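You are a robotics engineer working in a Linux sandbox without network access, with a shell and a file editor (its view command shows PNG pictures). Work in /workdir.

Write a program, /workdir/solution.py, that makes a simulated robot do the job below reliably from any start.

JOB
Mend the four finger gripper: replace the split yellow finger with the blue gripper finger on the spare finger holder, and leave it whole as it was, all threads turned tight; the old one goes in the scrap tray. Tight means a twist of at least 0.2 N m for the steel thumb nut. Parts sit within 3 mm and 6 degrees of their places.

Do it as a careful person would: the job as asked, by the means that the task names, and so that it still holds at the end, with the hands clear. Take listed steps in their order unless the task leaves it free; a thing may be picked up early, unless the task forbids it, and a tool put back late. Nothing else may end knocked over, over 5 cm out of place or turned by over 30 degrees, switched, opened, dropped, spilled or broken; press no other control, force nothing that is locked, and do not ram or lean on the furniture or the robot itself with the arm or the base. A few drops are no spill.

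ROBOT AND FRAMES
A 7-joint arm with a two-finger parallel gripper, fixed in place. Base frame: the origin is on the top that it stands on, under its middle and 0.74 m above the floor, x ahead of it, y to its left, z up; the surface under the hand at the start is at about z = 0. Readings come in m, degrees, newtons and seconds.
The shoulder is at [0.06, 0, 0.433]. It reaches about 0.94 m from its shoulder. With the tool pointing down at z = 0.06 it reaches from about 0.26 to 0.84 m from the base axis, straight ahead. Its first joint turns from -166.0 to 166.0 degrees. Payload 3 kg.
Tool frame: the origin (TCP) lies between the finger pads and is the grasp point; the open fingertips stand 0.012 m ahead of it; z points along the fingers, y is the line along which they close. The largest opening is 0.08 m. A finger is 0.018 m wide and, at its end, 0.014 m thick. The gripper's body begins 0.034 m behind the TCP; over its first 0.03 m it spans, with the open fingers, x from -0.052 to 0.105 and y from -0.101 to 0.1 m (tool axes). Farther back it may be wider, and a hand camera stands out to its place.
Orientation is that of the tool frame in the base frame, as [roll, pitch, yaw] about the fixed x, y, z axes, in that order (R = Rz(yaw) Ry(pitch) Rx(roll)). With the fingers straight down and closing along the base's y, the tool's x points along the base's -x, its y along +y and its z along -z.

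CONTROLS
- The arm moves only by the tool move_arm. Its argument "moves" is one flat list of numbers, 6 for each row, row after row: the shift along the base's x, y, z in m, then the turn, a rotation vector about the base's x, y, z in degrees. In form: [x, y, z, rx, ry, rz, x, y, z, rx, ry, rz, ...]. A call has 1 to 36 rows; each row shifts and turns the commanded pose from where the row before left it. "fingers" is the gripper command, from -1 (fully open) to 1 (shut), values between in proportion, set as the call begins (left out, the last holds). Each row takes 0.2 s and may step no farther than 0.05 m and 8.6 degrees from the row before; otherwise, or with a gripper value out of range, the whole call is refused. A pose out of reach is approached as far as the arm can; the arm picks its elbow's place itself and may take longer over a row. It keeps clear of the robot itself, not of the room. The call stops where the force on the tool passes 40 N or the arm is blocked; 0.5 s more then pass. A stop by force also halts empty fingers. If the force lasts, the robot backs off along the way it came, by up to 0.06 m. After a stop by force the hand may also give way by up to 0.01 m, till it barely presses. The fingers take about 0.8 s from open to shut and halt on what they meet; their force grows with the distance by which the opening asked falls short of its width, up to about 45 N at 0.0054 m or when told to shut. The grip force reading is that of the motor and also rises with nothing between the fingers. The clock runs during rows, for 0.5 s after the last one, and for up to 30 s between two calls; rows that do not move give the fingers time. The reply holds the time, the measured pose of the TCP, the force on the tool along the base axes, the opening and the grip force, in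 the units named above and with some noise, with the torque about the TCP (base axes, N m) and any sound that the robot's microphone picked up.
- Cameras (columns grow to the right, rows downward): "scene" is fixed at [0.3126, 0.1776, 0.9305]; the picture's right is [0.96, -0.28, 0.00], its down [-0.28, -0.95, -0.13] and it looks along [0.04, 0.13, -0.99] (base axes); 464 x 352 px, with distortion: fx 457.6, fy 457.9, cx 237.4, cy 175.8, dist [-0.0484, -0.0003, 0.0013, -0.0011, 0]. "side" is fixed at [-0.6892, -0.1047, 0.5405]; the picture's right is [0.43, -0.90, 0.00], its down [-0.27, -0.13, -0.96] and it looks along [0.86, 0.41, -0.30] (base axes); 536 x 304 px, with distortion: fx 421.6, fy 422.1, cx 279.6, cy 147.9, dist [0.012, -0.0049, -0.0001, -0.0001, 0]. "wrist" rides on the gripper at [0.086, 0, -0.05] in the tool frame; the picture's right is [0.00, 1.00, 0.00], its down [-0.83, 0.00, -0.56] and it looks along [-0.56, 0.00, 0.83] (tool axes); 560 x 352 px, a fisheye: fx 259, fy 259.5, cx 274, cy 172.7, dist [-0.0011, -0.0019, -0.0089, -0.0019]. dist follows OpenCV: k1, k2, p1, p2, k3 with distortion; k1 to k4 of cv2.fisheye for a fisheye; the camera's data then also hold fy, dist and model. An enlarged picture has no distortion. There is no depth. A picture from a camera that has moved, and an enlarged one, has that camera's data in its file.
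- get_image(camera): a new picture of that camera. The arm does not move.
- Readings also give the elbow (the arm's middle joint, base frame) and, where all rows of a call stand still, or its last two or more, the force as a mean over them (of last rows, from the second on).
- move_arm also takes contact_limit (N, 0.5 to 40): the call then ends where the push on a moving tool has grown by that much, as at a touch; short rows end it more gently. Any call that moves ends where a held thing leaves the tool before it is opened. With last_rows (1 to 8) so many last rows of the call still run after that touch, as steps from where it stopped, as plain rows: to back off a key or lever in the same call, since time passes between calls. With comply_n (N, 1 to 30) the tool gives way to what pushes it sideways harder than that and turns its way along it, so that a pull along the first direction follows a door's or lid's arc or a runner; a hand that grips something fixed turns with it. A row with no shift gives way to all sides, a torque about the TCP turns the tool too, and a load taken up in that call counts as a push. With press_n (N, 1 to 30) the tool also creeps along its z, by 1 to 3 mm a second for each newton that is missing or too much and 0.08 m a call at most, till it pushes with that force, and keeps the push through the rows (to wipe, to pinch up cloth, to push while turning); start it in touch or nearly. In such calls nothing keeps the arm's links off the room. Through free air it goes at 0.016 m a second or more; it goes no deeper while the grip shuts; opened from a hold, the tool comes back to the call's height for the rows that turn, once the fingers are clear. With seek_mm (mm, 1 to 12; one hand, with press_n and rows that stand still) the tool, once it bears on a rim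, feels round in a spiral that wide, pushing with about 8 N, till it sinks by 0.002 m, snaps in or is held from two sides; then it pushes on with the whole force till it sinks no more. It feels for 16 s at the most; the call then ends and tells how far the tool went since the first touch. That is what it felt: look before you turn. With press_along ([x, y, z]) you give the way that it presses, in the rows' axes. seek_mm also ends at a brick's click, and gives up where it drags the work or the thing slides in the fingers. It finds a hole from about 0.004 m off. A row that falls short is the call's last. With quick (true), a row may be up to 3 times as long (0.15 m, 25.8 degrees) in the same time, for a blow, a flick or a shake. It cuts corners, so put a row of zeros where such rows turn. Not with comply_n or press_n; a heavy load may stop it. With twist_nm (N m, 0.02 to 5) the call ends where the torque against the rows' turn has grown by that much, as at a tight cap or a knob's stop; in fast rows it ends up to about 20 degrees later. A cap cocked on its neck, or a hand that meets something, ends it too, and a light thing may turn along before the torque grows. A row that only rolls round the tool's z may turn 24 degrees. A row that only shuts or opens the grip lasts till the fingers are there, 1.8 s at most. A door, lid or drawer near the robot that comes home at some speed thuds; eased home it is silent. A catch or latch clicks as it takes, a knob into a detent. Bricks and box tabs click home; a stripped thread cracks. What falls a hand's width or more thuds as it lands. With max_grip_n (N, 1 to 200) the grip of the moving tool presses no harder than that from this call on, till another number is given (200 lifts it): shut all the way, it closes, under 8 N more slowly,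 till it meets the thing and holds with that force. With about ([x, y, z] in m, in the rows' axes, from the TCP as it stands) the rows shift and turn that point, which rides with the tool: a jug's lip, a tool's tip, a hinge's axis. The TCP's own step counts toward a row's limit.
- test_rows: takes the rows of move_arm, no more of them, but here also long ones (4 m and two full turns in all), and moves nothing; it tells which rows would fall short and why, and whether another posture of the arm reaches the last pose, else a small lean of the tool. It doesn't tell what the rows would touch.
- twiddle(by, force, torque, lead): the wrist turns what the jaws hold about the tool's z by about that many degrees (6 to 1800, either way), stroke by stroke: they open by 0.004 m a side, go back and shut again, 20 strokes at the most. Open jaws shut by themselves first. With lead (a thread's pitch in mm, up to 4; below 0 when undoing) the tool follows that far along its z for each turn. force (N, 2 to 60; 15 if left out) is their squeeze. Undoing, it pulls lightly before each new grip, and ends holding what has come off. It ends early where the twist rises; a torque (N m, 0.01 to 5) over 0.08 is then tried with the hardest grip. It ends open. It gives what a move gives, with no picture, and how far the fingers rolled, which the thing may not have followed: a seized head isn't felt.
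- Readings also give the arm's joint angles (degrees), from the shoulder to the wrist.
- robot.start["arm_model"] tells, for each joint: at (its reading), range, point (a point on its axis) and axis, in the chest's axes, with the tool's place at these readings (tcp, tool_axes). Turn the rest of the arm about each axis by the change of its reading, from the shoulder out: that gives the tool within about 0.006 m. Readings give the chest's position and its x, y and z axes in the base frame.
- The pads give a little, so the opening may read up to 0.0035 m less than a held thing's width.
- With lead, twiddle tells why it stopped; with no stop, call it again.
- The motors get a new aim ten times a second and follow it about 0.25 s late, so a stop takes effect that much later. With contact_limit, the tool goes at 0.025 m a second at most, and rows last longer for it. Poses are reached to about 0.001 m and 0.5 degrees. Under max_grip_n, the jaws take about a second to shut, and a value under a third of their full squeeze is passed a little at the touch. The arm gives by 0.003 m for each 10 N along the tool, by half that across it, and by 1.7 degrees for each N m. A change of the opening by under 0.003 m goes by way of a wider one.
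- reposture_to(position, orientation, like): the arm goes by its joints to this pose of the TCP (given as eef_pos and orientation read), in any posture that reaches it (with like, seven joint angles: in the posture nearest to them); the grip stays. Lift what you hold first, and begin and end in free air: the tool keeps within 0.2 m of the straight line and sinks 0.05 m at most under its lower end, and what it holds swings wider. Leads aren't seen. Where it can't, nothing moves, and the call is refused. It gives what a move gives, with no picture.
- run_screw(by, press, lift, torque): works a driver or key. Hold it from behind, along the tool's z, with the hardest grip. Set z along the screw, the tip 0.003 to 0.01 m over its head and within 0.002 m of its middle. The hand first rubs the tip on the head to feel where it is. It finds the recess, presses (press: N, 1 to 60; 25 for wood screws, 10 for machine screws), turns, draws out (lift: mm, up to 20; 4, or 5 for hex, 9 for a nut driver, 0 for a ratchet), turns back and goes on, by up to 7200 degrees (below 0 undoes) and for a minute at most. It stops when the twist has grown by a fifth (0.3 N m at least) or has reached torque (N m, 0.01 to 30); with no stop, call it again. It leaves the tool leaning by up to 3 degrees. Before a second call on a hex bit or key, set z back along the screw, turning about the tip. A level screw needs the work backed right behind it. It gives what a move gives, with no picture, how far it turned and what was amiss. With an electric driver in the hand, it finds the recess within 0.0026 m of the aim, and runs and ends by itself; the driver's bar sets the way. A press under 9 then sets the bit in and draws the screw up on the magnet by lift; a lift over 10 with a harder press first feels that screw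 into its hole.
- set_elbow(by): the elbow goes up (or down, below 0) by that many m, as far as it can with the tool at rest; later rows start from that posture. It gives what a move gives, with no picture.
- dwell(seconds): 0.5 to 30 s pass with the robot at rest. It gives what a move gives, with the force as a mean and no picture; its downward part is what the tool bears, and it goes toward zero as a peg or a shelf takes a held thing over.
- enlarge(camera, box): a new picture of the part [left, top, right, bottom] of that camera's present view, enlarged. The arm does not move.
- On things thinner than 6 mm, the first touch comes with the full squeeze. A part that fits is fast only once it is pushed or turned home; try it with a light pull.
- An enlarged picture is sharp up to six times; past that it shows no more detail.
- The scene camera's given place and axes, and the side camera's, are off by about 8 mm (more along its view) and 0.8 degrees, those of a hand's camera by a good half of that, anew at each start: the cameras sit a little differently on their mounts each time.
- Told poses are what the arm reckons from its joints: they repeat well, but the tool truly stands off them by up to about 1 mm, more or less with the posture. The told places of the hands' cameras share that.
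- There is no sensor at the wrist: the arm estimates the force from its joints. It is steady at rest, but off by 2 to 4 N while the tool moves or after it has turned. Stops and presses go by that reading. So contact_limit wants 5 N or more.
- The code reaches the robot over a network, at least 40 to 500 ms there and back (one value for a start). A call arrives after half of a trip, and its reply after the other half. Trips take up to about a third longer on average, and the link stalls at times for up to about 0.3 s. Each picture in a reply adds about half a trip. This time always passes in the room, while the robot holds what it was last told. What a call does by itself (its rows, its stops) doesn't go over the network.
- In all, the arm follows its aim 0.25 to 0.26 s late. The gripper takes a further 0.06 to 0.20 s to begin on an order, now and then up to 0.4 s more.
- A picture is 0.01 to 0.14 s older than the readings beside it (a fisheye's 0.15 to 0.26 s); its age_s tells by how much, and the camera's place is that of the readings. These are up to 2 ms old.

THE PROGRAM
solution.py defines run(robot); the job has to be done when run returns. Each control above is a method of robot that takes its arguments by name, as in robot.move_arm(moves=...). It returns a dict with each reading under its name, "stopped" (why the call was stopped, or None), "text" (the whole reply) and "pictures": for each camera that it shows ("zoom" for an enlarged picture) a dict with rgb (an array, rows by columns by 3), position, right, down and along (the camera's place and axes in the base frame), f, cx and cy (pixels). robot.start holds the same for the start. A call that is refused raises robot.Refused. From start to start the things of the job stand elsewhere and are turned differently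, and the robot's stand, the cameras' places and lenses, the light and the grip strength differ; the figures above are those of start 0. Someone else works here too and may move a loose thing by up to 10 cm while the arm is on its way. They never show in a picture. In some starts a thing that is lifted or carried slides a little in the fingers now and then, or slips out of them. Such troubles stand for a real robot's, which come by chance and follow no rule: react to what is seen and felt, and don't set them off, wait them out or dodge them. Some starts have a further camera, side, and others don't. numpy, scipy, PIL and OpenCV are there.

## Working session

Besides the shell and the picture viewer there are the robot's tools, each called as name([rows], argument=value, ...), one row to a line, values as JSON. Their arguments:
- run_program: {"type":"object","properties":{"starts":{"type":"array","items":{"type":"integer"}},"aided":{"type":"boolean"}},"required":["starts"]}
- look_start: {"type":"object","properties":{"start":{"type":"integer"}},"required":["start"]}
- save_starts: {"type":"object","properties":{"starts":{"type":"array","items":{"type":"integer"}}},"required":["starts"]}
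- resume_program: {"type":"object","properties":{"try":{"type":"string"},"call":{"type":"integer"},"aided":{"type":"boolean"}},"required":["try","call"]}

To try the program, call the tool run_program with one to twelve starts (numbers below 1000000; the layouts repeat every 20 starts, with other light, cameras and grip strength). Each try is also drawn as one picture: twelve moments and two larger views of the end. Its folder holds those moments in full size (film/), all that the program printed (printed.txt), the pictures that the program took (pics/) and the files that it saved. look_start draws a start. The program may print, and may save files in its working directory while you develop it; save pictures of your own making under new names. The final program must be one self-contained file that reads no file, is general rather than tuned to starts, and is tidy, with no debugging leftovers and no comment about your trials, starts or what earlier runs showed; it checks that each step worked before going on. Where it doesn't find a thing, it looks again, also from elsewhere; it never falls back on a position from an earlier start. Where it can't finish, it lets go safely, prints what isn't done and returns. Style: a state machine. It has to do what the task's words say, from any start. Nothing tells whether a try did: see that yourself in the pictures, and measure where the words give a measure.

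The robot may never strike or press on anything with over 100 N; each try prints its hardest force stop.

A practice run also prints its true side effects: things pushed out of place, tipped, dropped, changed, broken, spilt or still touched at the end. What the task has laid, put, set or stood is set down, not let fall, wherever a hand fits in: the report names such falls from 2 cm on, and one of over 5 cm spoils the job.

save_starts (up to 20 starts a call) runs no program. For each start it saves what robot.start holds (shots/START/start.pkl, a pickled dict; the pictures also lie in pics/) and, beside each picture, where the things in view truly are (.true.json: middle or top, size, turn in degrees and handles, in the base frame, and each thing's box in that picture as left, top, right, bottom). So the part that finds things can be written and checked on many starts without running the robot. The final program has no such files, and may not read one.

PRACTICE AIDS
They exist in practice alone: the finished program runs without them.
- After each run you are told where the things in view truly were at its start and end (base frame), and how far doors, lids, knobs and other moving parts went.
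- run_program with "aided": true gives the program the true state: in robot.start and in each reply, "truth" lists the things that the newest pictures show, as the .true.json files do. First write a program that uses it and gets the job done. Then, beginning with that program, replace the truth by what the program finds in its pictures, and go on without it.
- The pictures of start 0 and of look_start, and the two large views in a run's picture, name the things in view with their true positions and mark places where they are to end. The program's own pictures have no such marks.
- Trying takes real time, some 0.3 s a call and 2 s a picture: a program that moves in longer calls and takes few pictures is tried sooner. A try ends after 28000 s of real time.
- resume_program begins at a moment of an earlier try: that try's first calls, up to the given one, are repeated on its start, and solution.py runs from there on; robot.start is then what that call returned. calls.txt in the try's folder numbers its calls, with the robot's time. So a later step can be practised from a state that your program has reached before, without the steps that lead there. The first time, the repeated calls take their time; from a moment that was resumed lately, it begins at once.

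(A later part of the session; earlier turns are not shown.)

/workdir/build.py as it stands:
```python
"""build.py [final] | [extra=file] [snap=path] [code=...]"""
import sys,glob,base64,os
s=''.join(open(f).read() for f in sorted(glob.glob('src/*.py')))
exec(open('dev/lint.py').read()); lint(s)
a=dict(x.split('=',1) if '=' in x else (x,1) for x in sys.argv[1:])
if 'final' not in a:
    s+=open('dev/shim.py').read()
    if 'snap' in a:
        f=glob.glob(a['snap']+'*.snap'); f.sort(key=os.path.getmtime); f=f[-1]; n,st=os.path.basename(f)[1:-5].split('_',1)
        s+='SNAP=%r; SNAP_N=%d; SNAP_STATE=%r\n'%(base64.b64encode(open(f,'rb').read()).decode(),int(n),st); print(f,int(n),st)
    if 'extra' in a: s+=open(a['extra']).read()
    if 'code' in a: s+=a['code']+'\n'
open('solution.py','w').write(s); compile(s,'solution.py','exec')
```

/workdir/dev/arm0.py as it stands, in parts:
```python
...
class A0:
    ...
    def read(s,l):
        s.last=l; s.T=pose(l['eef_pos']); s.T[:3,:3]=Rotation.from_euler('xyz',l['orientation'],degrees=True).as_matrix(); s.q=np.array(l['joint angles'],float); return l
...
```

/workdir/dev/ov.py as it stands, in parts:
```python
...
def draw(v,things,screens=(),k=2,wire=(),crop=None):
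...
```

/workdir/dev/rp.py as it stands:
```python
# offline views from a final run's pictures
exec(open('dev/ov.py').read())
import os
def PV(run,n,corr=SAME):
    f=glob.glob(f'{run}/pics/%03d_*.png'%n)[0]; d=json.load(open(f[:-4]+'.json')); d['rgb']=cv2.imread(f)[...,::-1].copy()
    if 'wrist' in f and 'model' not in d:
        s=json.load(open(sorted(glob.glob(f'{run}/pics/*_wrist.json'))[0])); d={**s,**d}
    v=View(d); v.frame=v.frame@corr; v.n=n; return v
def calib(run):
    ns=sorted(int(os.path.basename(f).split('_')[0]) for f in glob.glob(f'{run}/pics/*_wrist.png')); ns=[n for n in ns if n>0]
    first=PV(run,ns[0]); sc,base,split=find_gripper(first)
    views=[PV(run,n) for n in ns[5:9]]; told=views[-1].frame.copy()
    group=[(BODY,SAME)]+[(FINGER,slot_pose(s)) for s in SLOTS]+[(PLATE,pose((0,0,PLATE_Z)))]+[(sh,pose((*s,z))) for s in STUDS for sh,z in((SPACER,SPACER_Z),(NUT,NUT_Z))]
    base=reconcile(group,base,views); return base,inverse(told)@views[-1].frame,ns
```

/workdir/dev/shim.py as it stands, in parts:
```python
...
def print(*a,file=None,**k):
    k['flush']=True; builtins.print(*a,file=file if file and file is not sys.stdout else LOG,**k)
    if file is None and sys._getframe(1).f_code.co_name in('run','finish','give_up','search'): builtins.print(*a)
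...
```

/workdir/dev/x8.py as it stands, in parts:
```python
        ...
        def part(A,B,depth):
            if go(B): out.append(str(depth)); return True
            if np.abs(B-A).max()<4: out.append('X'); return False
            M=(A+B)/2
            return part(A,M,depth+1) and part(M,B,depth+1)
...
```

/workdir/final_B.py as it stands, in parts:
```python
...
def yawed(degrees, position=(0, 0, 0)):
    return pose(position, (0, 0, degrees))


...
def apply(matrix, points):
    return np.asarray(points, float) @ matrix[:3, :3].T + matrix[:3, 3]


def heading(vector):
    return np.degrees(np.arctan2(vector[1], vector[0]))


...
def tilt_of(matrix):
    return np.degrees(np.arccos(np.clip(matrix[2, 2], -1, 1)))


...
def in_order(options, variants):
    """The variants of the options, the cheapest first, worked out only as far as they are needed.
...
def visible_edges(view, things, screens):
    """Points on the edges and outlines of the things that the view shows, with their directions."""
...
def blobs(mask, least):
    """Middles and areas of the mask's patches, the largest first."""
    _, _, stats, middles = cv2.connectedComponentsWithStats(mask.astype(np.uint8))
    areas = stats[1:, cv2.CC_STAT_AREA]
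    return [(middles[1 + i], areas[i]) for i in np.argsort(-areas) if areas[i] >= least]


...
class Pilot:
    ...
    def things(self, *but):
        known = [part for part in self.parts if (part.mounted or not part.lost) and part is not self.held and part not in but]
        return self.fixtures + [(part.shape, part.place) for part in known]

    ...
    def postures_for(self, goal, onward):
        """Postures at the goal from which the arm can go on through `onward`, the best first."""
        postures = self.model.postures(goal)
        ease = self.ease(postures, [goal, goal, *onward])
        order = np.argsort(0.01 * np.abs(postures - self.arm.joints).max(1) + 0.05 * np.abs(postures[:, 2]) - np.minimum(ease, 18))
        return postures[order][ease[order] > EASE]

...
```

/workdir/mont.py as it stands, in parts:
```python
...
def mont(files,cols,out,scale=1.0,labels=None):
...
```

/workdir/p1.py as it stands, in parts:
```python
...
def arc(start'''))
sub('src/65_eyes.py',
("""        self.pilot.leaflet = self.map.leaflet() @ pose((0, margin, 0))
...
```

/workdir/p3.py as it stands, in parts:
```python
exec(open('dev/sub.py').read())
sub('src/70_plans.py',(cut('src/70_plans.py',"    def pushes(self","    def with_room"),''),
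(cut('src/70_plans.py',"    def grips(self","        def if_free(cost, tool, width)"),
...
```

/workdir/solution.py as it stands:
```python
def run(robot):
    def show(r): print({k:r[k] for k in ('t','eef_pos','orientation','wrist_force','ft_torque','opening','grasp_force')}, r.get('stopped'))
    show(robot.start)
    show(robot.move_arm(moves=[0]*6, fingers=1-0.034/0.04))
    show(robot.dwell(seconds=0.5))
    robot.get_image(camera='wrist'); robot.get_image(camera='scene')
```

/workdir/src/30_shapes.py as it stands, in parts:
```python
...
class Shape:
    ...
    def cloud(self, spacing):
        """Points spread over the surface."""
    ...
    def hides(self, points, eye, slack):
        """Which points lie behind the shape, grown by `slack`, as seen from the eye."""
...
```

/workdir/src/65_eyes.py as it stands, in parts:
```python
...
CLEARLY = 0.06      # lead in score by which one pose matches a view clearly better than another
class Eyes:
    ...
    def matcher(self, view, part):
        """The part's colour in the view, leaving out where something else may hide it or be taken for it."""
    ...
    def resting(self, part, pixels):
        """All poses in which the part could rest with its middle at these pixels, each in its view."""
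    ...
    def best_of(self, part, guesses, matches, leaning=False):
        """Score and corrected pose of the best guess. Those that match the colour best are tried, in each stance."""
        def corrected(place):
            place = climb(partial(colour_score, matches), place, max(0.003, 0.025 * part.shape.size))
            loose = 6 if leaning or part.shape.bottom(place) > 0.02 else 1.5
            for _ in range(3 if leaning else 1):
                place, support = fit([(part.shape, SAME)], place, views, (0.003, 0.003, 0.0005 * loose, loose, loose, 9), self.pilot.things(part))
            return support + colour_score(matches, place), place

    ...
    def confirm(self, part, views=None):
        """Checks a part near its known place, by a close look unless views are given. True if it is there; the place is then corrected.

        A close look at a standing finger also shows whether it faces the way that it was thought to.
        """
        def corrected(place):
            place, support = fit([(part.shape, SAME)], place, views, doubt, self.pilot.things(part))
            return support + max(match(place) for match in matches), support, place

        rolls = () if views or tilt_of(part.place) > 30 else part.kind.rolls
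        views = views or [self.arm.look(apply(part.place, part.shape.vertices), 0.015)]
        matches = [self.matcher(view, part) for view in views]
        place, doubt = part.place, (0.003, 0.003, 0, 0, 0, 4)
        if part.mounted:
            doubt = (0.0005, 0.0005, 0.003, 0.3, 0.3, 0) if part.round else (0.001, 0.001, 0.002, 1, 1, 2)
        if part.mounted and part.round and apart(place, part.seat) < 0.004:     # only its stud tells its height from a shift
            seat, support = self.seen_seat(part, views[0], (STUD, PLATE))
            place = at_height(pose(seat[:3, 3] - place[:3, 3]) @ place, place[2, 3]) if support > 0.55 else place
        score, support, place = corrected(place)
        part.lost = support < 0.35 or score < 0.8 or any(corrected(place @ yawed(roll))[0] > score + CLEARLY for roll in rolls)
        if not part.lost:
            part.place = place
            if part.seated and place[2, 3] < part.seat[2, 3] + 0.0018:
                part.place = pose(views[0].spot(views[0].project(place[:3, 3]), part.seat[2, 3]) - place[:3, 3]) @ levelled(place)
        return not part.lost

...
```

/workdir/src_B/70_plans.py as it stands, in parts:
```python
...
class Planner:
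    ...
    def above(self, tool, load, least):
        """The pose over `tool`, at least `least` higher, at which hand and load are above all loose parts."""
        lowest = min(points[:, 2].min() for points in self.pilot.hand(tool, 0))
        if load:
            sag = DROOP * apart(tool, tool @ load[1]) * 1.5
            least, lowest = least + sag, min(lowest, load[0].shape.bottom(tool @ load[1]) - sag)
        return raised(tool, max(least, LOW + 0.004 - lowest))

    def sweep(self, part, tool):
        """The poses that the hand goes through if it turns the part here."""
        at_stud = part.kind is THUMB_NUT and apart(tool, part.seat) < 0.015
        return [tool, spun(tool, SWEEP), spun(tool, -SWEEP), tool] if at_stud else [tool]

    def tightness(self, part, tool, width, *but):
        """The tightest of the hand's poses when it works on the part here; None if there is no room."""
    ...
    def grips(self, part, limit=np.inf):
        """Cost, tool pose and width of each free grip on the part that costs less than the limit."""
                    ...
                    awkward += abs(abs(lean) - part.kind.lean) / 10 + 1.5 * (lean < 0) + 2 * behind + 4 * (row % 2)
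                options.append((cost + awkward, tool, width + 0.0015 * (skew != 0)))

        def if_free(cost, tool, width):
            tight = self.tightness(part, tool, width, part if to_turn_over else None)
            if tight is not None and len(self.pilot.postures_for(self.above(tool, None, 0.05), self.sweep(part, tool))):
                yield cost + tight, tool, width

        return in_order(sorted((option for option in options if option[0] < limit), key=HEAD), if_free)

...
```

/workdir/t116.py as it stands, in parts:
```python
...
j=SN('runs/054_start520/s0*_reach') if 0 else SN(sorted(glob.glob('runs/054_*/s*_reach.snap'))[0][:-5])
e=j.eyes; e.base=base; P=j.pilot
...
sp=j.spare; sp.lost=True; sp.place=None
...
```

View /workdir/v/a.png

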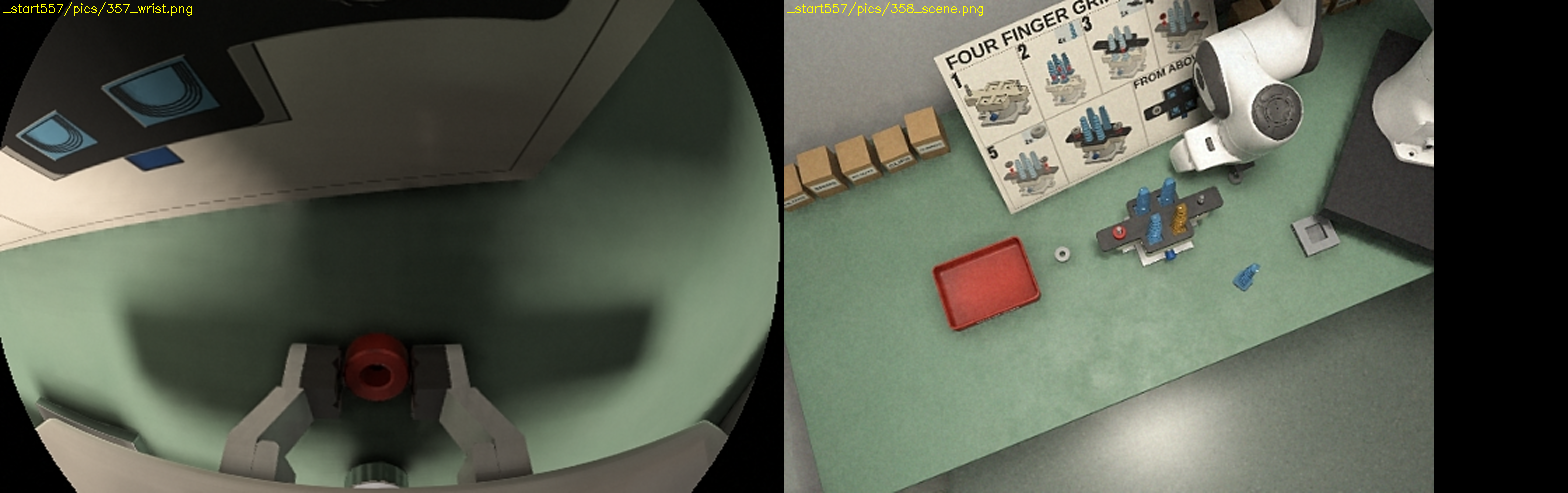

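```bash
cd /workdir && cat >> t116.py <<'E'
print('--- confirm')
j.scrap.lost=True; j.scrap.place=yawed(0,(0.55,0.47,0.004))
for p in j.parts[5:]: p.lost=True; p.place=yawed(0,(0.9,0.9,0))
for n,guess in ((535,yawed(203,(0.18,0.208,0))),(535,yawed(23,(0.18,0.208,0))),(576,None),(601,sp.seat),(601,sp.seat@yawed(180))):
    v=PV(run,n,corr); j.arm.look=lambda *a,**k: v
    if guess is None:
        sp.lost=True; sp.place=None; m=e.matcher(v,sp); px=blobs(ndimage.binary_opening(m.colour&m.judged,iterations=2),30)[0][0]
        g=e.best_of(sp,[x for x in e.resting(sp,[(v,px)]) if tilt_of(x)<10],[m])[1]; gs=[g,g@yawed(180)]
    else: gs=[guess]
    for g in gs:
        sp.place=g.copy(); sp.lost=False; print(n,'%.0f'%heading(g[:3,0]),e.confirm(sp))
E
python3 t116.py | sed -n '/confirm/,$p'; python3 build.py final && cp solution.py final_C.py && rm -rf src_C && cp -r src src_C
```

```text
--- confirm
535 -157 True
535 23 False
576 24 True
576 -156 False
601 135 False
601 -45 True
unused names []
unused members []
longest line 148
```

```bash
cd /workdir && cat >> t116.py <<'E'
print('--- scores')
ims=[]
for n in (535,538):
    v=PV(run,n,corr); m=e.matcher(v,sp); sp.place=None
    for yaw in (23,113,203,293):
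        g,q=fit([(FINGER,SAME)],yawed(yaw,(0.18,0.208,0.001)),[v],(0.003,0.003,0,0,0,4),P.things(sp)); print(n,yaw,'q %.2f c %.2f'%(q,m(g)),len(visible_edges(v,[(FINGER,g)],P.things(sp))[0]),g[:3,3],'%.0f'%heading(g[:3,0]))
        ims.append(draw(v,[(FINGER,g)],P.things(sp),k=1,wire=[(FINGER,g)]))
for n in (576,601):
    v=PV(run,n,corr); print(n,len(visible_edges(v,[(FINGER,sp.seat if n>600 else gs[0])],P.things(sp))[0]))
mont(ims,4,'v/a.png',0.7)
E
python3 t116.py | sed -n '/scores/,$p'
```

```text
--- scores
535 23 q 0.86 c 0.54 14 [0.1779 0.2076 0.001 ] 23
535 113 q 0.50 c 0.36 16 [0.1787 0.2104 0.001 ] 113
535 203 q 0.67 c 0.51 21 [0.1792 0.2081 0.001 ] -157
535 293 q 0.56 c 0.40 18 [0.1803 0.2062 0.001 ] -67
538 23 q 0.00 c 0.46 11 [0.18  0.208 0.001] 23
538 113 q 0.17 c 0.31 12 [0.1798 0.2089 0.001 ] 113
538 203 q 0.93 c 0.44 14 [0.1784 0.208  0.001 ] -157
538 293 q 0.60 c 0.37 15 [0.1806 0.2065 0.001 ] -67
576 0
601 51
```

View /workdir/v/a.png

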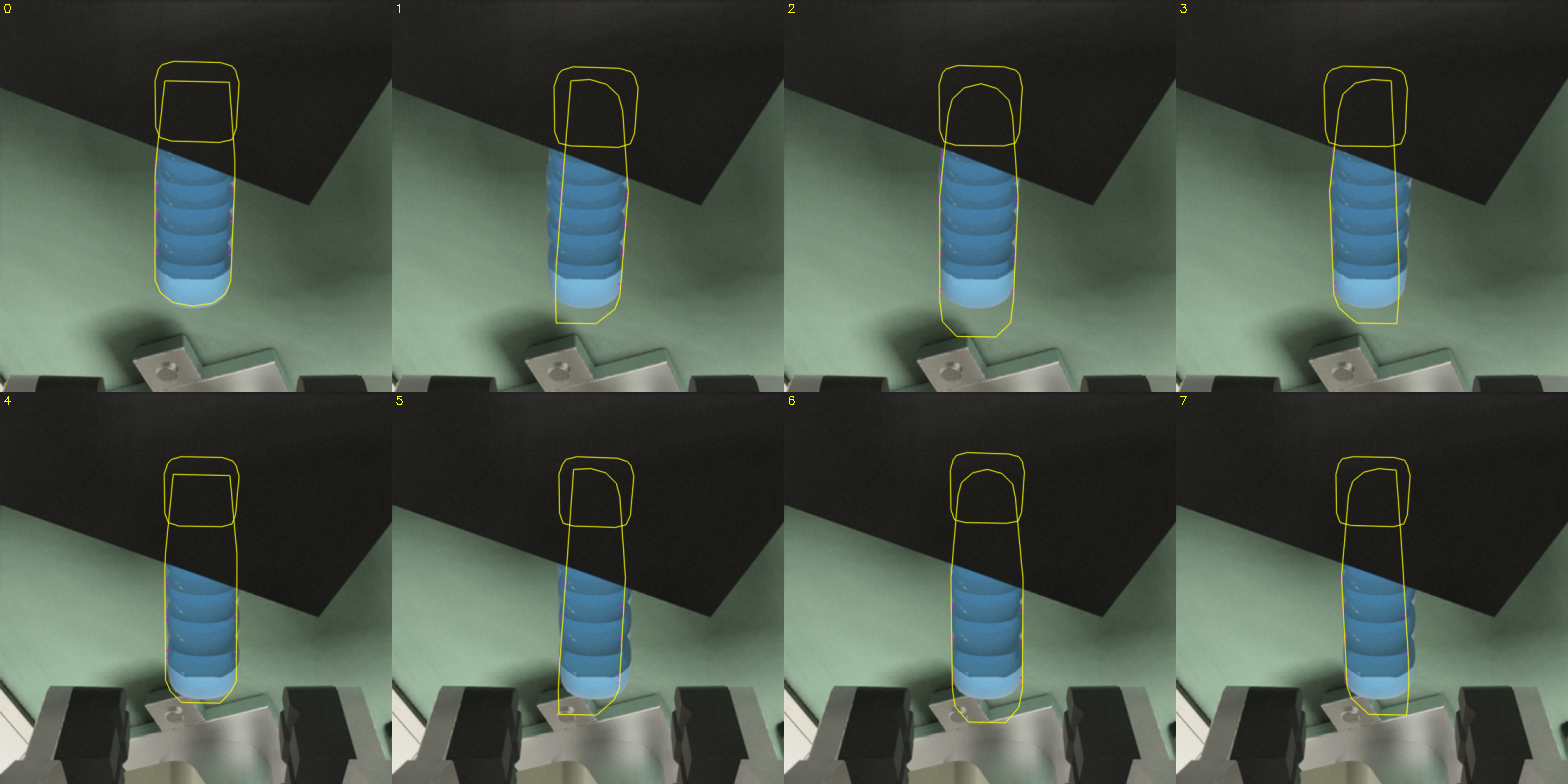

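```bash
cd /workdir && python3 - <<'E'
p='src/65_eyes.py'; s=open(p).read()
old="""            return support + max(match(place) for match in matches), support, place
"""
assert old in s
s=s.replace(old,"""            return support, max(match(place) for match in matches), place
""")
old=s[s.index("        score, support, place = corrected(place)\n"):s.index("        if not part.lost:\n            part.place = place\n")]
s=s.replace(old,"""        support, colour, place = corrected(place)
        rivals = (corrected(place @ yawed(roll))[:2] for roll in rolls)
        part.lost = support < 0.35 or support + colour < 0.8 or any(sum(rival) > support + colour + CLEARLY and rival[1] > colour for rival in rivals)
""")
open(p,'w').write(s)
p='src/70_plans.py'; s=open(p).read()
old=s[s.index("            tight = self.tightness(part, tool, width, part if to_turn_over else None)\n"):s.index("        return in_order(sorted((option for option in options if option[0] < limit)")]
s=s.replace(old,"""            tight, hover = self.tightness(part, tool, width, part if to_turn_over else None), self.above(tool, None, 0.05)
            if tight is not None and len(self.pilot.postures_for(hover, self.sweep(part, tool))):
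                unseen = STAND.hides(cloud, (hover @ self.pilot.arm.mount)[:3, 3], 0).mean()
                yield cost + tight + 15 * unseen, tool, width

""")
open(p,'w').write(s)
E
cat >> t116.py <<'E'
print('--- grips')
sp.place=yawed(23,(0.18,0.208,0)); sp.lost=False; j.pilot.held=None; j.pilot.balked=[]
for c,t,w in islice(j.planner.grips(sp),8):
    h=j.planner.above(t,None,0.05); print('%.2f'%c,t[:3,3],'yaw %.0f'%heading(t[:3,0]),w,'%.2f'%STAND.hides(apply(sp.place,FINGER.cloud(0.005)),(h@j.arm.mount)[:3,3],0).mean())
E
python3 t116.py | sed -n '/confirm/,/scores/p;/grips/,$p'; python3 build.py final && cp solution.py final_C.py && rm -rf src_C && cp -r src src_C
```

```text
--- confirm
535 -157 True
535 23 True
576 24 True
576 -156 False
601 135 False
601 -45 True
--- scores
--- grips
2.59 [0.1782 0.2072 0.079 ] yaw 23 0.018 0.00
3.35 [0.1782 0.2072 0.079 ] yaw -157 0.018 0.00
3.39 [0.1782 0.2072 0.079 ] yaw 23 0.018 0.00
4.40 [0.1782 0.2072 0.079 ] yaw -157 0.018 0.00
4.83 [0.1782 0.2072 0.079 ] yaw -157 0.018 0.16
6.98 [0.1782 0.2072 0.079 ] yaw 23 0.018 0.00
7.24 [0.1782 0.2072 0.079 ] yaw 23 0.018 0.00
7.78 [0.1782 0.2072 0.079 ] yaw -157 0.018 0.06
unused names []
unused members []
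longest line 150
```

run_program(starts=[573,562,564,565,566,567,568,569,571,576,577,579])

```text
start 573: the program ran to its end; ended at 2231 s after 1030 calls; force stops 0; side effects: none; picture: runs/058_start573/film.png
truly, at the start (base frame, m): blue gripper finger middle [0.332, 0.318, 0.115], turned 135.0 degrees; blue gripper finger middle [0.18, 0.209, 0.049], turned 23.0 degrees; blue gripper finger middle [0.368, 0.283, 0.115], turned -45.0 degrees; blue gripper finger middle [0.339, 0.255, 0.115], turned -45.0 degrees; retainer plate middle [0.336, 0.286, 0.076], turned -135.0 degrees; red spacer middle [0.384, 0.334, 0.085], turned -135.0 degrees; red spacer middle [0.288, 0.238, 0.085], turned -135.0 degrees; steel thumb nut middle [0.384, 0.334, 0.097], turned -135.0 degrees; steel thumb nut middle [0.288, 0.238, 0.097], turned -135.0 degrees; split yellow finger middle [0.304, 0.29, 0.115], turned 135.0 degrees; mend scrap top [0.555, 0.477, 0.004], turned -135.0 degrees; gripper leaflet middle [0.447, 0.152, 0.133], turned -138.0 degrees
truly, at the end (base frame, m): blue gripper finger middle [0.333, 0.318, 0.115], turned 135.0 degrees; blue gripper finger middle [0.304, 0.289, 0.115], turned 135.0 degrees; blue gripper finger middle [0.368, 0.283, 0.115], turned -45.0 degrees; blue gripper finger middle [0.34, 0.254, 0.115], turned -45.0 degrees; retainer plate middle [0.337, 0.286, 0.076], turned -135.0 degrees; red spacer middle [0.384, 0.334, 0.085], turned -44.0 degrees; red spacer middle [0.288, 0.238, 0.085], turned -136.0 degrees; steel thumb nut middle [0.384, 0.334, 0.097], turned -103.0 degrees; steel thumb nut middle [0.288, 0.238, 0.097], turned -119.0 degrees; split yellow finger middle [0.556, 0.478, 0.053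], turned 136.0 degrees; mend scrap top [0.555, 0.477, 0.004], turned -135.0 degrees; scrap tray middle [0.555, 0.477, 0.015], turned -135.0 degrees; stock carton middle [0.76, 0.286, 0.035], turned -138.0 degrees; gripper leaflet middle [0.447, 0.152, 0.133], turned -138.0 degrees; stock carton middle [0.804, 0.33, 0.025], turned -133.0 degrees; stock carton middle [0.848, 0.374, 0.03], turned -135.0 degrees
carry: the part slipped out of the jaws
lift: the far thumb nut does not come free
Done: the spare finger is in, both nuts are tight and the split finger is in the scrap tray.

start 562: the program ran to its end; ended at 2842 s after 1390 calls; force stops 0; side effects: none; picture: runs/058_start562/film.png
truly, at the start (base frame, m): blue gripper finger middle [0.403, 0.318, 0.115], turned 135.0 degrees; blue gripper finger middle [0.193, 0.271, 0.049], turned -39.0 degrees; blue gripper finger middle [0.438, 0.283, 0.115], turned -45.0 degrees; blue gripper finger middle [0.41, 0.255, 0.115], turned -45.0 degrees; retainer plate middle [0.407, 0.286, 0.076], turned -135.0 degrees; red spacer middle [0.455, 0.334, 0.085], turned -135.0 degrees; red spacer middle [0.359, 0.238, 0.085], turned -135.0 degrees; steel thumb nut middle [0.455, 0.334, 0.097], turned -135.0 degrees; steel thumb nut middle [0.359, 0.238, 0.097], turned -135.0 degrees; split yellow finger middle [0.375, 0.29, 0.115], turned 135.0 degrees; mend scrap top [0.626, 0.477, 0.004], turned -135.0 degrees; stock carton middle [0.407, -0.138, 0.03], turned -134.0 degrees; stock carton middle [0.363, -0.182, 0.035], turned -136.0 degrees; stock carton middle [0.319, -0.226, 0.025], turned -138.0 degrees; gripper leaflet middle [0.566, 0.142, 0.133], turned -143.0 degrees; stock carton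 middle [0.275, -0.269, 0.03], turned -133.0 degrees
truly, at the end (base frame, m): blue gripper finger middle [0.403, 0.318, 0.115], turned 135.0 degrees; blue gripper finger middle [0.375, 0.289, 0.115], turned 135.0 degrees; blue gripper finger middle [0.438, 0.283, 0.115], turned -45.0 degrees; blue gripper finger middle [0.41, 0.255, 0.115], turned -45.0 degrees; retainer plate middle [0.407, 0.286, 0.076], turned -135.0 degrees; red spacer middle [0.454, 0.334, 0.085], turned -158.0 degrees; red spacer middle [0.359, 0.238, 0.085], turned -44.0 degrees; steel thumb nut middle [0.535, 0.385, 0.008], turned -122.0 degrees; steel thumb nut middle [0.579, 0.336, 0.013], turned 42.0 degrees; split yellow finger middle [0.625, 0.478, 0.053], turned -55.0 degrees; mend scrap top [0.626, 0.477, 0.004], turned -135.0 degrees; gripper leaflet middle [0.566, 0.142, 0.133], turned -143.0 degrees; scrap tray middle [0.626, 0.477, 0.015], turned -135.0 degrees; stock carton middle [0.831, 0.286, 0.035], turned -138.0 degrees; stock carton middle [0.875, 0.33, 0.025], turned -133.0 degrees; stock carton middle [0.919, 0.374, 0.03], turned -135.0 degrees
reach: the near thumb nut is not seen where it was
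reach: the near thumb nut is not seen where it was
reach: the near thumb nut is not seen where it was
reach: the near thumb nut is not seen where it was
reach: the near thumb nut is not seen where it was
reach: the near thumb nut is not seen where it was
carry: the near thumb nut is no longer between the jaws
reach: the jaws met something on their way round the near thumb nut
reach: the near thumb nut is not seen where it was
Not done: near thumb nut, far thumb nut

start 564: the program ran to its end; ended at 6100 s after 3340 calls; force stops 0; side effects: none; picture: runs/058_start564/film.png
truly, at the start (base frame, m): blue gripper finger middle [0.332, 0.247, 0.115], turned 135.0 degrees; blue gripper finger middle [0.335, 0.348, 0.049], turned 76.0 degrees; blue gripper finger middle [0.368, 0.212, 0.115], turned -45.0 degrees; blue gripper finger middle [0.339, 0.184, 0.115], turned -45.0 degrees; retainer plate middle [0.336, 0.216, 0.076], turned -135.0 degrees; red spacer middle [0.384, 0.264, 0.085], turned -135.0 degrees; red spacer middle [0.288, 0.168, 0.085], turned -135.0 degrees; steel thumb nut middle [0.384, 0.264, 0.097], turned -135.0 degrees; steel thumb nut middle [0.288, 0.168, 0.097], turned -135.0 degrees; split yellow finger middle [0.304, 0.219, 0.115], turned 135.0 degrees; mend scrap top [0.555, 0.407, 0.004], turned -135.0 degrees; gripper leaflet middle [0.483, 0.043, 0.133], turned -132.0 degrees; stock carton middle [0.336, -0.209, 0.03], turned -134.0 degrees; stock carton middle [0.292, -0.252, 0.035], turned -136.0 degrees; stock carton middle [0.248, -0.296, 0.025], turned -138.0 degrees
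truly, at the end (base frame, m): blue gripper finger middle [0.332, 0.248, 0.115], turned 135.0 degrees; blue gripper finger middle [0.305, 0.219, 0.115], turned 135.0 degrees; blue gripper finger middle [0.368, 0.212, 0.115], turned -45.0 degrees; blue gripper finger middle [0.339, 0.184, 0.115], turned -45.0 degrees; retainer plate middle [0.336, 0.216, 0.076], turned -135.0 degrees; red spacer middle [0.384, 0.264, 0.085], turned -134.0 degrees; red spacer middle [0.288, 0.167, 0.085], turned -134.0 degrees; steel thumb nut middle [0.464, 0.315, 0.008], turned -118.0 degrees; steel thumb nut middle [0.033, 0.02, 0.013], turned -166.0 degrees; split yellow finger middle [0.555, 0.408, 0.014], turned -95.0 degrees; mend scrap top [0.555, 0.407, 0.004], turned -135.0 degrees; scrap tray middle [0.555, 0.407, 0.015], turned -135.0 degrees; gripper leaflet middle [0.483, 0.043, 0.133], turned -132.0 degrees; stock carton middle [0.76, 0.216, 0.035], turned -138.0 degrees
truly, parts that move: door lever turns from 0 (shut) to 40 (open) degrees: -0 at the start, -0 to -0 on the way, -0 at the end
carry: the part slipped out of the jaws
reach: the near thumb nut is not seen where it was
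reach: the near thumb nut is not seen where it was
rake: the arm has no way to get there
search: the part slipped out of the jaws
search: the arm fell short of its aim
lift: the jaws do not hold just the split yellow finger
reach: the arm has no way to get there
reach: the arm has no way to get there
reach: the arm has no way to get there
reach: the near thumb nut is not seen where it was
reach: the arm has no way to get there
reach: the arm has no way to get there
The near thumb nut is nowhere to be found.
Not done: near thumb nut, far thumb nut

start 565: the program ran to its end; ended at 1835 s after 948 calls; force stops 0; side effects: none; picture: runs/058_start565/film.png
truly, at the start (base frame, m): blue gripper finger middle [0.297, 0.354, 0.115], turned 135.0 degrees; blue gripper finger middle [0.197, 0.221, 0.049], turned -48.0 degrees; blue gripper finger middle [0.332, 0.318, 0.115], turned -45.0 degrees; blue gripper finger middle [0.304, 0.29, 0.115], turned -45.0 degrees; retainer plate middle [0.301, 0.322, 0.076], turned -135.0 degrees; red spacer middle [0.349, 0.37, 0.085], turned -135.0 degrees; red spacer middle [0.252, 0.274, 0.085], turned -135.0 degrees; steel thumb nut middle [0.349, 0.37, 0.097], turned -135.0 degrees; steel thumb nut middle [0.252, 0.274, 0.097], turned -135.0 degrees; split yellow finger middle [0.269, 0.325, 0.115], turned 135.0 degrees; mend scrap top [0.52, 0.513, 0.004], turned -135.0 degrees; spare finger holder middle [0.06, 0.223, 0.007], turned -135.0 degrees
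truly, at the end (base frame, m): blue gripper finger middle [0.297, 0.353, 0.115], turned 135.0 degrees; blue gripper finger middle [0.27, 0.325, 0.115], turned 135.0 degrees; blue gripper finger middle [0.333, 0.318, 0.115], turned -45.0 degrees; blue gripper finger middle [0.304, 0.29, 0.115], turned -45.0 degrees; retainer plate middle [0.301, 0.321, 0.076], turned -135.0 degrees; red spacer middle [0.349, 0.369, 0.085], turned -162.0 degrees; red spacer middle [0.253, 0.273, 0.085], turned 164.0 degrees; steel thumb nut middle [0.349, 0.37, 0.097], turned 167.0 degrees; steel thumb nut middle [0.252, 0.274, 0.097], turned 131.0 degrees; split yellow finger middle [0.521, 0.513, 0.053], turned 135.0 degrees; mend scrap top [0.52, 0.513, 0.004], turned -135.0 degrees; scrap tray middle [0.52, 0.513, 0.015], turned -135.0 degrees; stock carton middle [0.725, 0.322, 0.035], turned -138.0 degrees; stock carton middle [0.769, 0.366, 0.025], turned -133.0 degrees; gripper leaflet middle [0.441, 0.147, 0.133], turned -142.0 degrees; stock carton middle [0.812, 0.409, 0.03], turned -135.0 degrees
Done: the spare finger is in, both nuts are tight and the split finger is in the scrap tray.

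start 566: the program ran to its end; ended at 1891 s after 953 calls; force stops 0; side effects: none; picture: runs/058_start566/film.png
truly, at the start (base frame, m): blue gripper finger middle [0.332, 0.318, 0.115], turned 135.0 degrees; blue gripper finger middle [0.143, 0.3, 0.049], turned -67.0 degrees; blue gripper finger middle [0.368, 0.283, 0.115], turned -45.0 degrees; blue gripper finger middle [0.339, 0.255, 0.115], turned -45.0 degrees; retainer plate middle [0.336, 0.286, 0.076], turned -135.0 degrees; red spacer middle [0.384, 0.334, 0.085], turned -135.0 degrees; red spacer middle [0.288, 0.238, 0.085], turned -135.0 degrees; steel thumb nut middle [0.384, 0.334, 0.097], turned -135.0 degrees; steel thumb nut middle [0.288, 0.238, 0.097], turned -135.0 degrees; split yellow finger middle [0.304, 0.29, 0.115], turned 135.0 degrees; mend scrap top [0.416, 0.395, 0.004], turned 153.0 degrees; gripper leaflet middle [0.535, 0.143, 0.133], turned -133.0 degrees; scrap tray middle [0.416, 0.395, 0.015], turned 153.0 degrees; stock carton middle [0.76, 0.286, 0.035], turned -138.0 degrees
truly, at the end (base frame, m): blue gripper finger middle [0.332, 0.318, 0.115], turned 135.0 degrees; blue gripper finger middle [0.304, 0.289, 0.115], turned 135.0 degrees; blue gripper finger middle [0.368, 0.283, 0.115], turned -45.0 degrees; blue gripper finger middle [0.34, 0.254, 0.115], turned -45.0 degrees; retainer plate middle [0.337, 0.286, 0.076], turned -135.0 degrees; red spacer middle [0.385, 0.334, 0.085], turned -136.0 degrees; red spacer middle [0.288, 0.238, 0.085], turned -69.0 degrees; steel thumb nut middle [0.384, 0.334, 0.097], turned -11.0 degrees; steel thumb nut middle [0.288, 0.238, 0.097], turned -148.0 degrees; split yellow finger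 middle [0.417, 0.394, 0.053], turned 105.0 degrees; mend scrap top [0.416, 0.395, 0.004], turned 152.0 degrees; scrap tray middle [0.416, 0.395, 0.015], turned 152.0 degrees; gripper leaflet middle [0.535, 0.143, 0.133], turned -133.0 degrees
carry: the part slipped out of the jaws
Done: the spare finger is in, both nuts are tight and the split finger is in the scrap tray.

start 567: the program ran to its end; ended at 1700 s after 953 calls; force stops 0; side effects: none; picture: runs/058_start567/film.png
truly, at the start (base frame, m): blue gripper finger middle [0.368, 0.283, 0.115], turned 135.0 degrees; blue gripper finger middle [0.222, 0.254, 0.049], turned -160.0 degrees; blue gripper finger middle [0.403, 0.247, 0.115], turned -45.0 degrees; blue gripper finger middle [0.375, 0.219, 0.115], turned -45.0 degrees; retainer plate middle [0.371, 0.251, 0.076], turned -135.0 degrees; red spacer middle [0.419, 0.299, 0.085], turned -135.0 degrees; red spacer middle [0.323, 0.203, 0.085], turned -135.0 degrees; steel thumb nut middle [0.419, 0.299, 0.097], turned -135.0 degrees; steel thumb nut middle [0.323, 0.203, 0.097], turned -135.0 degrees; split yellow finger middle [0.339, 0.255, 0.115], turned 135.0 degrees; mend scrap top [0.482, 0.371, 0.004], turned -4.0 degrees
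truly, at the end (base frame, m): blue gripper finger middle [0.368, 0.283, 0.115], turned 135.0 degrees; blue gripper finger middle [0.34, 0.254, 0.115], turned 135.0 degrees; blue gripper finger middle [0.403, 0.247, 0.115], turned -45.0 degrees; blue gripper finger middle [0.375, 0.219, 0.115], turned -45.0 degrees; retainer plate middle [0.372, 0.25, 0.076], turned -135.0 degrees; red spacer middle [0.42, 0.299, 0.085], turned -136.0 degrees; red spacer middle [0.324, 0.202, 0.085], turned -136.0 degrees; steel thumb nut middle [0.419, 0.299, 0.097], turned -171.0 degrees; steel thumb nut middle [0.323, 0.203, 0.097], turned -137.0 degrees; split yellow finger middle [0.482, 0.367, 0.053], turned 137.0 degrees; mend scrap top [0.482, 0.37, 0.004], turned -4.0 degrees; scrap tray middle [0.482, 0.37, 0.015], turned -4.0 degrees; gripper leaflet middle [0.547, 0.096, 0.133], turned -134.0 degrees; stock carton middle [0.795, 0.251, 0.035], turned -138.0 degrees
Done: the spare finger is in, both nuts are tight and the split finger is in the scrap tray.

start 568: the program ran to its end; ended at 1782 s after 948 calls; force stops 0; side effects: none; picture: runs/058_start568/film.png
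truly, at the start (base frame, m): blue gripper finger middle [0.368, 0.354, 0.115], turned 135.0 degrees; blue gripper finger middle [0.523, 0.401, 0.049], turned 12.0 degrees; blue gripper finger middle [0.403, 0.318, 0.115], turned -45.0 degrees; blue gripper finger middle [0.375, 0.29, 0.115], turned -45.0 degrees; retainer plate middle [0.371, 0.322, 0.076], turned -135.0 degrees; red spacer middle [0.419, 0.37, 0.085], turned -135.0 degrees; red spacer middle [0.323, 0.274, 0.085], turned -135.0 degrees; steel thumb nut middle [0.419, 0.37, 0.097], turned -135.0 degrees; steel thumb nut middle [0.323, 0.274, 0.097], turned -135.0 degrees; split yellow finger middle [0.339, 0.325, 0.115], turned 135.0 degrees; mend scrap top [0.59, 0.513, 0.004], turned -135.0 degrees; spare finger holder middle [0.131, 0.223, 0.007], turned -135.0 degrees; gripper leaflet middle [0.52, 0.141, 0.133], turned -134.0 degrees
truly, at the end (base frame, m): blue gripper finger middle [0.368, 0.353, 0.115], turned 135.0 degrees; blue gripper finger middle [0.34, 0.325, 0.115], turned 135.0 degrees; blue gripper finger middle [0.403, 0.318, 0.115], turned -45.0 degrees; blue gripper finger middle [0.375, 0.29, 0.115], turned -45.0 degrees; retainer plate middle [0.372, 0.321, 0.076], turned -135.0 degrees; red spacer middle [0.42, 0.369, 0.085], turned -139.0 degrees; red spacer middle [0.324, 0.273, 0.085], turned -137.0 degrees; steel thumb nut middle [0.419, 0.37, 0.097], turned -148.0 degrees; steel thumb nut middle [0.323, 0.274, 0.097], turned 132.0 degrees; split yellow finger middle [0.591, 0.513, 0.053], turned 135.0 degrees; mend scrap top [0.59, 0.513, 0.004], turned -135.0 degrees; scrap tray middle [0.59, 0.513, 0.015], turned -135.0 degrees; stock carton middle [0.795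, 0.322, 0.035], turned -138.0 degrees; stock carton middle [0.839, 0.366, 0.025], turned -133.0 degrees; gripper leaflet middle [0.52, 0.141, 0.133], turned -134.0 degrees; stock carton middle [0.883, 0.409, 0.03], turned -135.0 degrees
Done: the spare finger is in, both nuts are tight and the split finger is in the scrap tray.

start 569: the program ran to its end; ended at 1829 s after 986 calls; force stops 0; side effects: none; picture: runs/058_start569/film.png
truly, at the start (base frame, m): blue gripper finger middle [0.332, 0.389, 0.115], turned 135.0 degrees; blue gripper finger middle [0.17, 0.305, 0.049], turned 74.0 degrees; blue gripper finger middle [0.368, 0.354, 0.115], turned -45.0 degrees; blue gripper finger middle [0.339, 0.325, 0.115], turned -45.0 degrees; retainer plate middle [0.336, 0.357, 0.076], turned -135.0 degrees; red spacer middle [0.288, 0.309, 0.085], turned -135.0 degrees; steel thumb nut middle [0.384, 0.405, 0.097], turned -135.0 degrees; steel thumb nut middle [0.288, 0.309, 0.097], turned -135.0 degrees; split yellow finger middle [0.304, 0.361, 0.115], turned 135.0 degrees; mend scrap top [0.455, 0.47, 0.004], turned -7.0 degrees; gripper leaflet middle [0.51, 0.186, 0.133], turned -135.0 degrees; scrap tray middle [0.455, 0.47, 0.015], turned -7.0 degrees
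truly, at the end (base frame, m): blue gripper finger middle [0.332, 0.389, 0.115], turned 135.0 degrees; blue gripper finger middle [0.304, 0.361, 0.115], turned 136.0 degrees; blue gripper finger middle [0.368, 0.354, 0.115], turned -45.0 degrees; blue gripper finger middle [0.34, 0.325, 0.115], turned -45.0 degrees; retainer plate middle [0.336, 0.356, 0.076], turned -135.0 degrees; red spacer middle [0.384, 0.405, 0.085], turned -93.0 degrees; red spacer middle [0.288, 0.309, 0.085], turned -166.0 degrees; steel thumb nut middle [0.384, 0.405, 0.097], turned 17.0 degrees; steel thumb nut middle [0.288, 0.309, 0.097], turned -38.0 degrees; split yellow finger middle [0.457, 0.469, 0.053], turned 136.0 degrees; mend scrap top [0.455, 0.47, 0.004], turned -7.0 degrees; scrap tray middle [0.455, 0.47, 0.015], turned -7.0 degrees; gripper leaflet middle [0.51, 0.186, 0.133], turned -135.0 degrees; stock carton middle [0.76, 0.357, 0.035], turned -138.0 degrees
Done: the spare finger is in, both nuts are tight and the split finger is in the scrap tray.

start 571: the program ran to its end; ended at 2189 s after 1042 calls; force stops 0; side effects: none; picture: runs/058_start571/film.png
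truly, at the start (base frame, m): blue gripper finger middle [0.332, 0.247, 0.115], turned 135.0 degrees; blue gripper finger middle [0.2, 0.291, 0.049], turned -169.0 degrees; blue gripper finger middle [0.368, 0.212, 0.115], turned -45.0 degrees; blue gripper finger middle [0.339, 0.184, 0.115], turned -45.0 degrees; retainer plate middle [0.336, 0.216, 0.076], turned -135.0 degrees; red spacer middle [0.384, 0.264, 0.085], turned -135.0 degrees; red spacer middle [0.288, 0.168, 0.085], turned -135.0 degrees; steel thumb nut middle [0.384, 0.264, 0.097], turned -135.0 degrees; steel thumb nut middle [0.288, 0.168, 0.097], turned -135.0 degrees; split yellow finger middle [0.304, 0.219, 0.115], turned 135.0 degrees; mend scrap top [0.555, 0.407, 0.004], turned -135.0 degrees; gripper leaflet middle [0.491, 0.031, 0.133], turned -136.0 degrees; stock carton middle [0.336, -0.209, 0.03], turned -134.0 degrees
truly, at the end (base frame, m): blue gripper finger middle [0.332, 0.248, 0.115], turned 135.0 degrees; blue gripper finger middle [0.304, 0.219, 0.115], turned 135.0 degrees; blue gripper finger middle [0.368, 0.212, 0.115], turned -45.0 degrees; blue gripper finger middle [0.34, 0.184, 0.115], turned -45.0 degrees; retainer plate middle [0.336, 0.215, 0.076], turned -135.0 degrees; red spacer middle [0.384, 0.263, 0.085], turned -139.0 degrees; red spacer middle [0.288, 0.167, 0.085], turned -136.0 degrees; steel thumb nut middle [0.384, 0.264, 0.097], turned 157.0 degrees; steel thumb nut middle [0.288, 0.168, 0.097], turned -103.0 degrees; split yellow finger middle [0.556, 0.405, 0.053], turned 135.0 degrees; mend scrap top [0.556, 0.407, 0.004], turned -135.0 degrees; scrap tray middle [0.556, 0.407, 0.015], turned -135.0 degrees; stock carton middle [0.76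, 0.216, 0.035], turned -138.0 degrees; stock carton middle [0.804, 0.26, 0.025], turned -133.0 degrees; stock carton middle [0.848, 0.303, 0.03], turned -135.0 degrees; gripper leaflet middle [0.491, 0.031, 0.133], turned -136.0 degrees
insert: the far spacer does not go in
Done: the spare finger is in, both nuts are tight and the split finger is in the scrap tray.

start 576: the program ran to its end; ended at 1653 s after 904 calls; force stops 0; side effects: none; picture: runs/058_start576/film.png
truly, at the start (base frame, m): blue gripper finger middle [0.332, 0.389, 0.115], turned 135.0 degrees; blue gripper finger middle [0.378, 0.283, 0.049], turned -26.0 degrees; blue gripper finger middle [0.368, 0.354, 0.115], turned -45.0 degrees; blue gripper finger middle [0.339, 0.325, 0.115], turned -45.0 degrees; retainer plate middle [0.336, 0.357, 0.076], turned -135.0 degrees; red spacer middle [0.384, 0.405, 0.085], turned -135.0 degrees; red spacer middle [0.288, 0.309, 0.085], turned -135.0 degrees; steel thumb nut middle [0.384, 0.405, 0.097], turned -135.0 degrees; steel thumb nut middle [0.288, 0.309, 0.097], turned -135.0 degrees; split yellow finger middle [0.304, 0.361, 0.115], turned 135.0 degrees; mend scrap top [0.555, 0.548, 0.004], turned -135.0 degrees; gripper leaflet middle [0.488, 0.198, 0.133], turned -134.0 degrees; stock carton middle [0.336, -0.067, 0.03], turned -134.0 degrees; stock carton middle [0.292, -0.111, 0.035], turned -136.0 degrees; stock carton middle [0.248, -0.155, 0.025], turned -138.0 degrees; stock carton middle [0.204, -0.199, 0.03], turned -133.0 degrees
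truly, at the end (base frame, m): blue gripper finger middle [0.333, 0.389, 0.115], turned 135.0 degrees; blue gripper finger middle [0.304, 0.36, 0.115], turned 135.0 degrees; blue gripper finger middle [0.368, 0.354, 0.115], turned -45.0 degrees; blue gripper finger middle [0.34, 0.325, 0.115], turned -45.0 degrees; retainer plate middle [0.337, 0.357, 0.076], turned -135.0 degrees; red spacer middle [0.384, 0.404, 0.085], turned -164.0 degrees; red spacer middle [0.288, 0.309, 0.085], turned -137.0 degrees; steel thumb nut middle [0.384, 0.405, 0.097], turned 155.0 degrees; steel thumb nut middle [0.288, 0.309, 0.097], turned -140.0 degrees; split yellow finger middle [0.556, 0.548, 0.053], turned 134.0 degrees; mend scrap top [0.555, 0.548, 0.004], turned -135.0 degrees; scrap tray middle [0.555, 0.548, 0.015], turned -135.0 degrees; stock carton middle [0.76, 0.357, 0.035], turned -138.0 degrees; gripper leaflet middle [0.488, 0.198, 0.133], turned -134.0 degrees; stock carton middle [0.804, 0.401, 0.025], turned -133.0 degrees; stock carton middle [0.848, 0.445, 0.03], turned -135.0 degrees
Done: the spare finger is in, both nuts are tight and the split finger is in the scrap tray.

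start 577: the program ran to its end; ended at 2962 s after 1354 calls; force stops 0; side effects: none; picture: runs/058_start577/film.png
truly, at the start (base frame, m): blue gripper finger middle [0.368, 0.354, 0.115], turned 135.0 degrees; blue gripper finger middle [0.213, 0.343, 0.049], turned -17.0 degrees; blue gripper finger middle [0.403, 0.318, 0.115], turned -45.0 degrees; blue gripper finger middle [0.375, 0.29, 0.115], turned -45.0 degrees; retainer plate middle [0.371, 0.322, 0.076], turned -135.0 degrees; red spacer middle [0.419, 0.37, 0.085], turned -135.0 degrees; red spacer middle [0.323, 0.274, 0.085], turned -135.0 degrees; steel thumb nut middle [0.419, 0.37, 0.097], turned -135.0 degrees; steel thumb nut middle [0.323, 0.274, 0.097], turned -135.0 degrees; split yellow finger middle [0.339, 0.325, 0.115], turned 135.0 degrees; mend scrap top [0.59, 0.513, 0.004], turned -135.0 degrees
truly, at the end (base frame, m): blue gripper finger middle [0.368, 0.353, 0.115], turned 135.0 degrees; blue gripper finger middle [0.34, 0.326, 0.115], turned 134.0 degrees; blue gripper finger middle [0.403, 0.318, 0.115], turned -45.0 degrees; blue gripper finger middle [0.375, 0.29, 0.115], turned -45.0 degrees; retainer plate middle [0.372, 0.322, 0.076], turned -135.0 degrees; red spacer middle [0.42, 0.369, 0.085], turned -161.0 degrees; red spacer middle [0.323, 0.273, 0.085], turned 134.0 degrees; steel thumb nut middle [0.441, 0.401, 0.008], turned -113.0 degrees; steel thumb nut middle [0.323, 0.274, 0.097], turned 135.0 degrees; split yellow finger middle [0.591, 0.512, 0.053], turned 136.0 degrees; mend scrap top [0.59, 0.513, 0.004], turned -135.0 degrees; scrap tray middle [0.59, 0.513, 0.015], turned -135.0 degrees; gripper leaflet middle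 [0.548, 0.166, 0.133], turned -130.0 degrees; stock carton middle [0.795, 0.322, 0.035], turned -138.0 degrees; stock carton middle [0.839, 0.366, 0.025], turned -133.0 degrees
reach: the far thumb nut is not seen where it was
reach: the far thumb nut is not seen where it was
reach: the far thumb nut is not seen where it was
reach: the far thumb nut is not seen where it was
reach: the far thumb nut is not seen where it was
reach: the far thumb nut is not seen where it was
reach: the far thumb nut is not seen where it was
reach: the far thumb nut is not seen where it was
reach: the far thumb nut is not seen where it was
reach: the far thumb nut is not seen where it was
reach: the far thumb nut is not seen where it was
reach: the far thumb nut is not seen where it was
reach: the far thumb nut is not seen where it was
reach: the far thumb nut is not seen where it was
reach: the far thumb nut is not seen where it was
reach: the far thumb nut is not seen where it was
reach: the far thumb nut is not seen where it was
reach: the far thumb nut is not seen where it was
reach: the far thumb nut is not seen where it was
Not done: far thumb nut

start 579: the program ran to its end; ended at 1812 s after 954 calls; force stops 0; side effects: none; picture: runs/058_start579/film.png
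truly, at the start (base frame, m): blue gripper finger middle [0.368, 0.354, 0.115], turned 135.0 degrees; blue gripper finger middle [0.306, 0.153, 0.049], turned -153.0 degrees; blue gripper finger middle [0.403, 0.318, 0.115], turned -45.0 degrees; blue gripper finger middle [0.375, 0.29, 0.115], turned -45.0 degrees; retainer plate middle [0.371, 0.322, 0.076], turned -135.0 degrees; red spacer middle [0.419, 0.37, 0.085], turned -135.0 degrees; red spacer middle [0.323, 0.274, 0.085], turned -135.0 degrees; steel thumb nut middle [0.419, 0.37, 0.097], turned -135.0 degrees; steel thumb nut middle [0.323, 0.274, 0.097], turned -135.0 degrees; split yellow finger middle [0.339, 0.325, 0.115], turned 135.0 degrees; mend scrap top [0.489, 0.436, 0.004], turned -39.0 degrees; spare finger holder middle [0.131, 0.223, 0.007], turned -135.0 degrees
truly, at the end (base frame, m): blue gripper finger middle [0.368, 0.353, 0.115], turned 135.0 degrees; blue gripper finger middle [0.34, 0.325, 0.115], turned 135.0 degrees; blue gripper finger middle [0.403, 0.318, 0.115], turned -45.0 degrees; blue gripper finger middle [0.375, 0.29, 0.115], turned -45.0 degrees; retainer plate middle [0.372, 0.321, 0.076], turned -135.0 degrees; red spacer middle [0.42, 0.369, 0.085], turned -76.0 degrees; red spacer middle [0.324, 0.273, 0.085], turned -137.0 degrees; steel thumb nut middle [0.419, 0.37, 0.097], turned -148.0 degrees; steel thumb nut middle [0.323, 0.274, 0.097], turned -171.0 degrees; split yellow finger middle [0.492, 0.433, 0.053], turned 136.0 degrees; mend scrap top [0.49, 0.436, 0.004], turned -39.0 degrees; scrap tray middle [0.49, 0.436, 0.015], turned -39.0 degrees; gripper leaflet middle [0.526, 0.158, 0.133], turned -130.0 degrees; stock carton middle [0.795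, 0.322, 0.035], turned -138.0 degrees; stock carton middle [0.839, 0.366, 0.025], turned -133.0 degrees
reach: the far thumb nut is not seen where it was
Done: the spare finger is in, both nuts are tight and the split finger is in the scrap tray.
```

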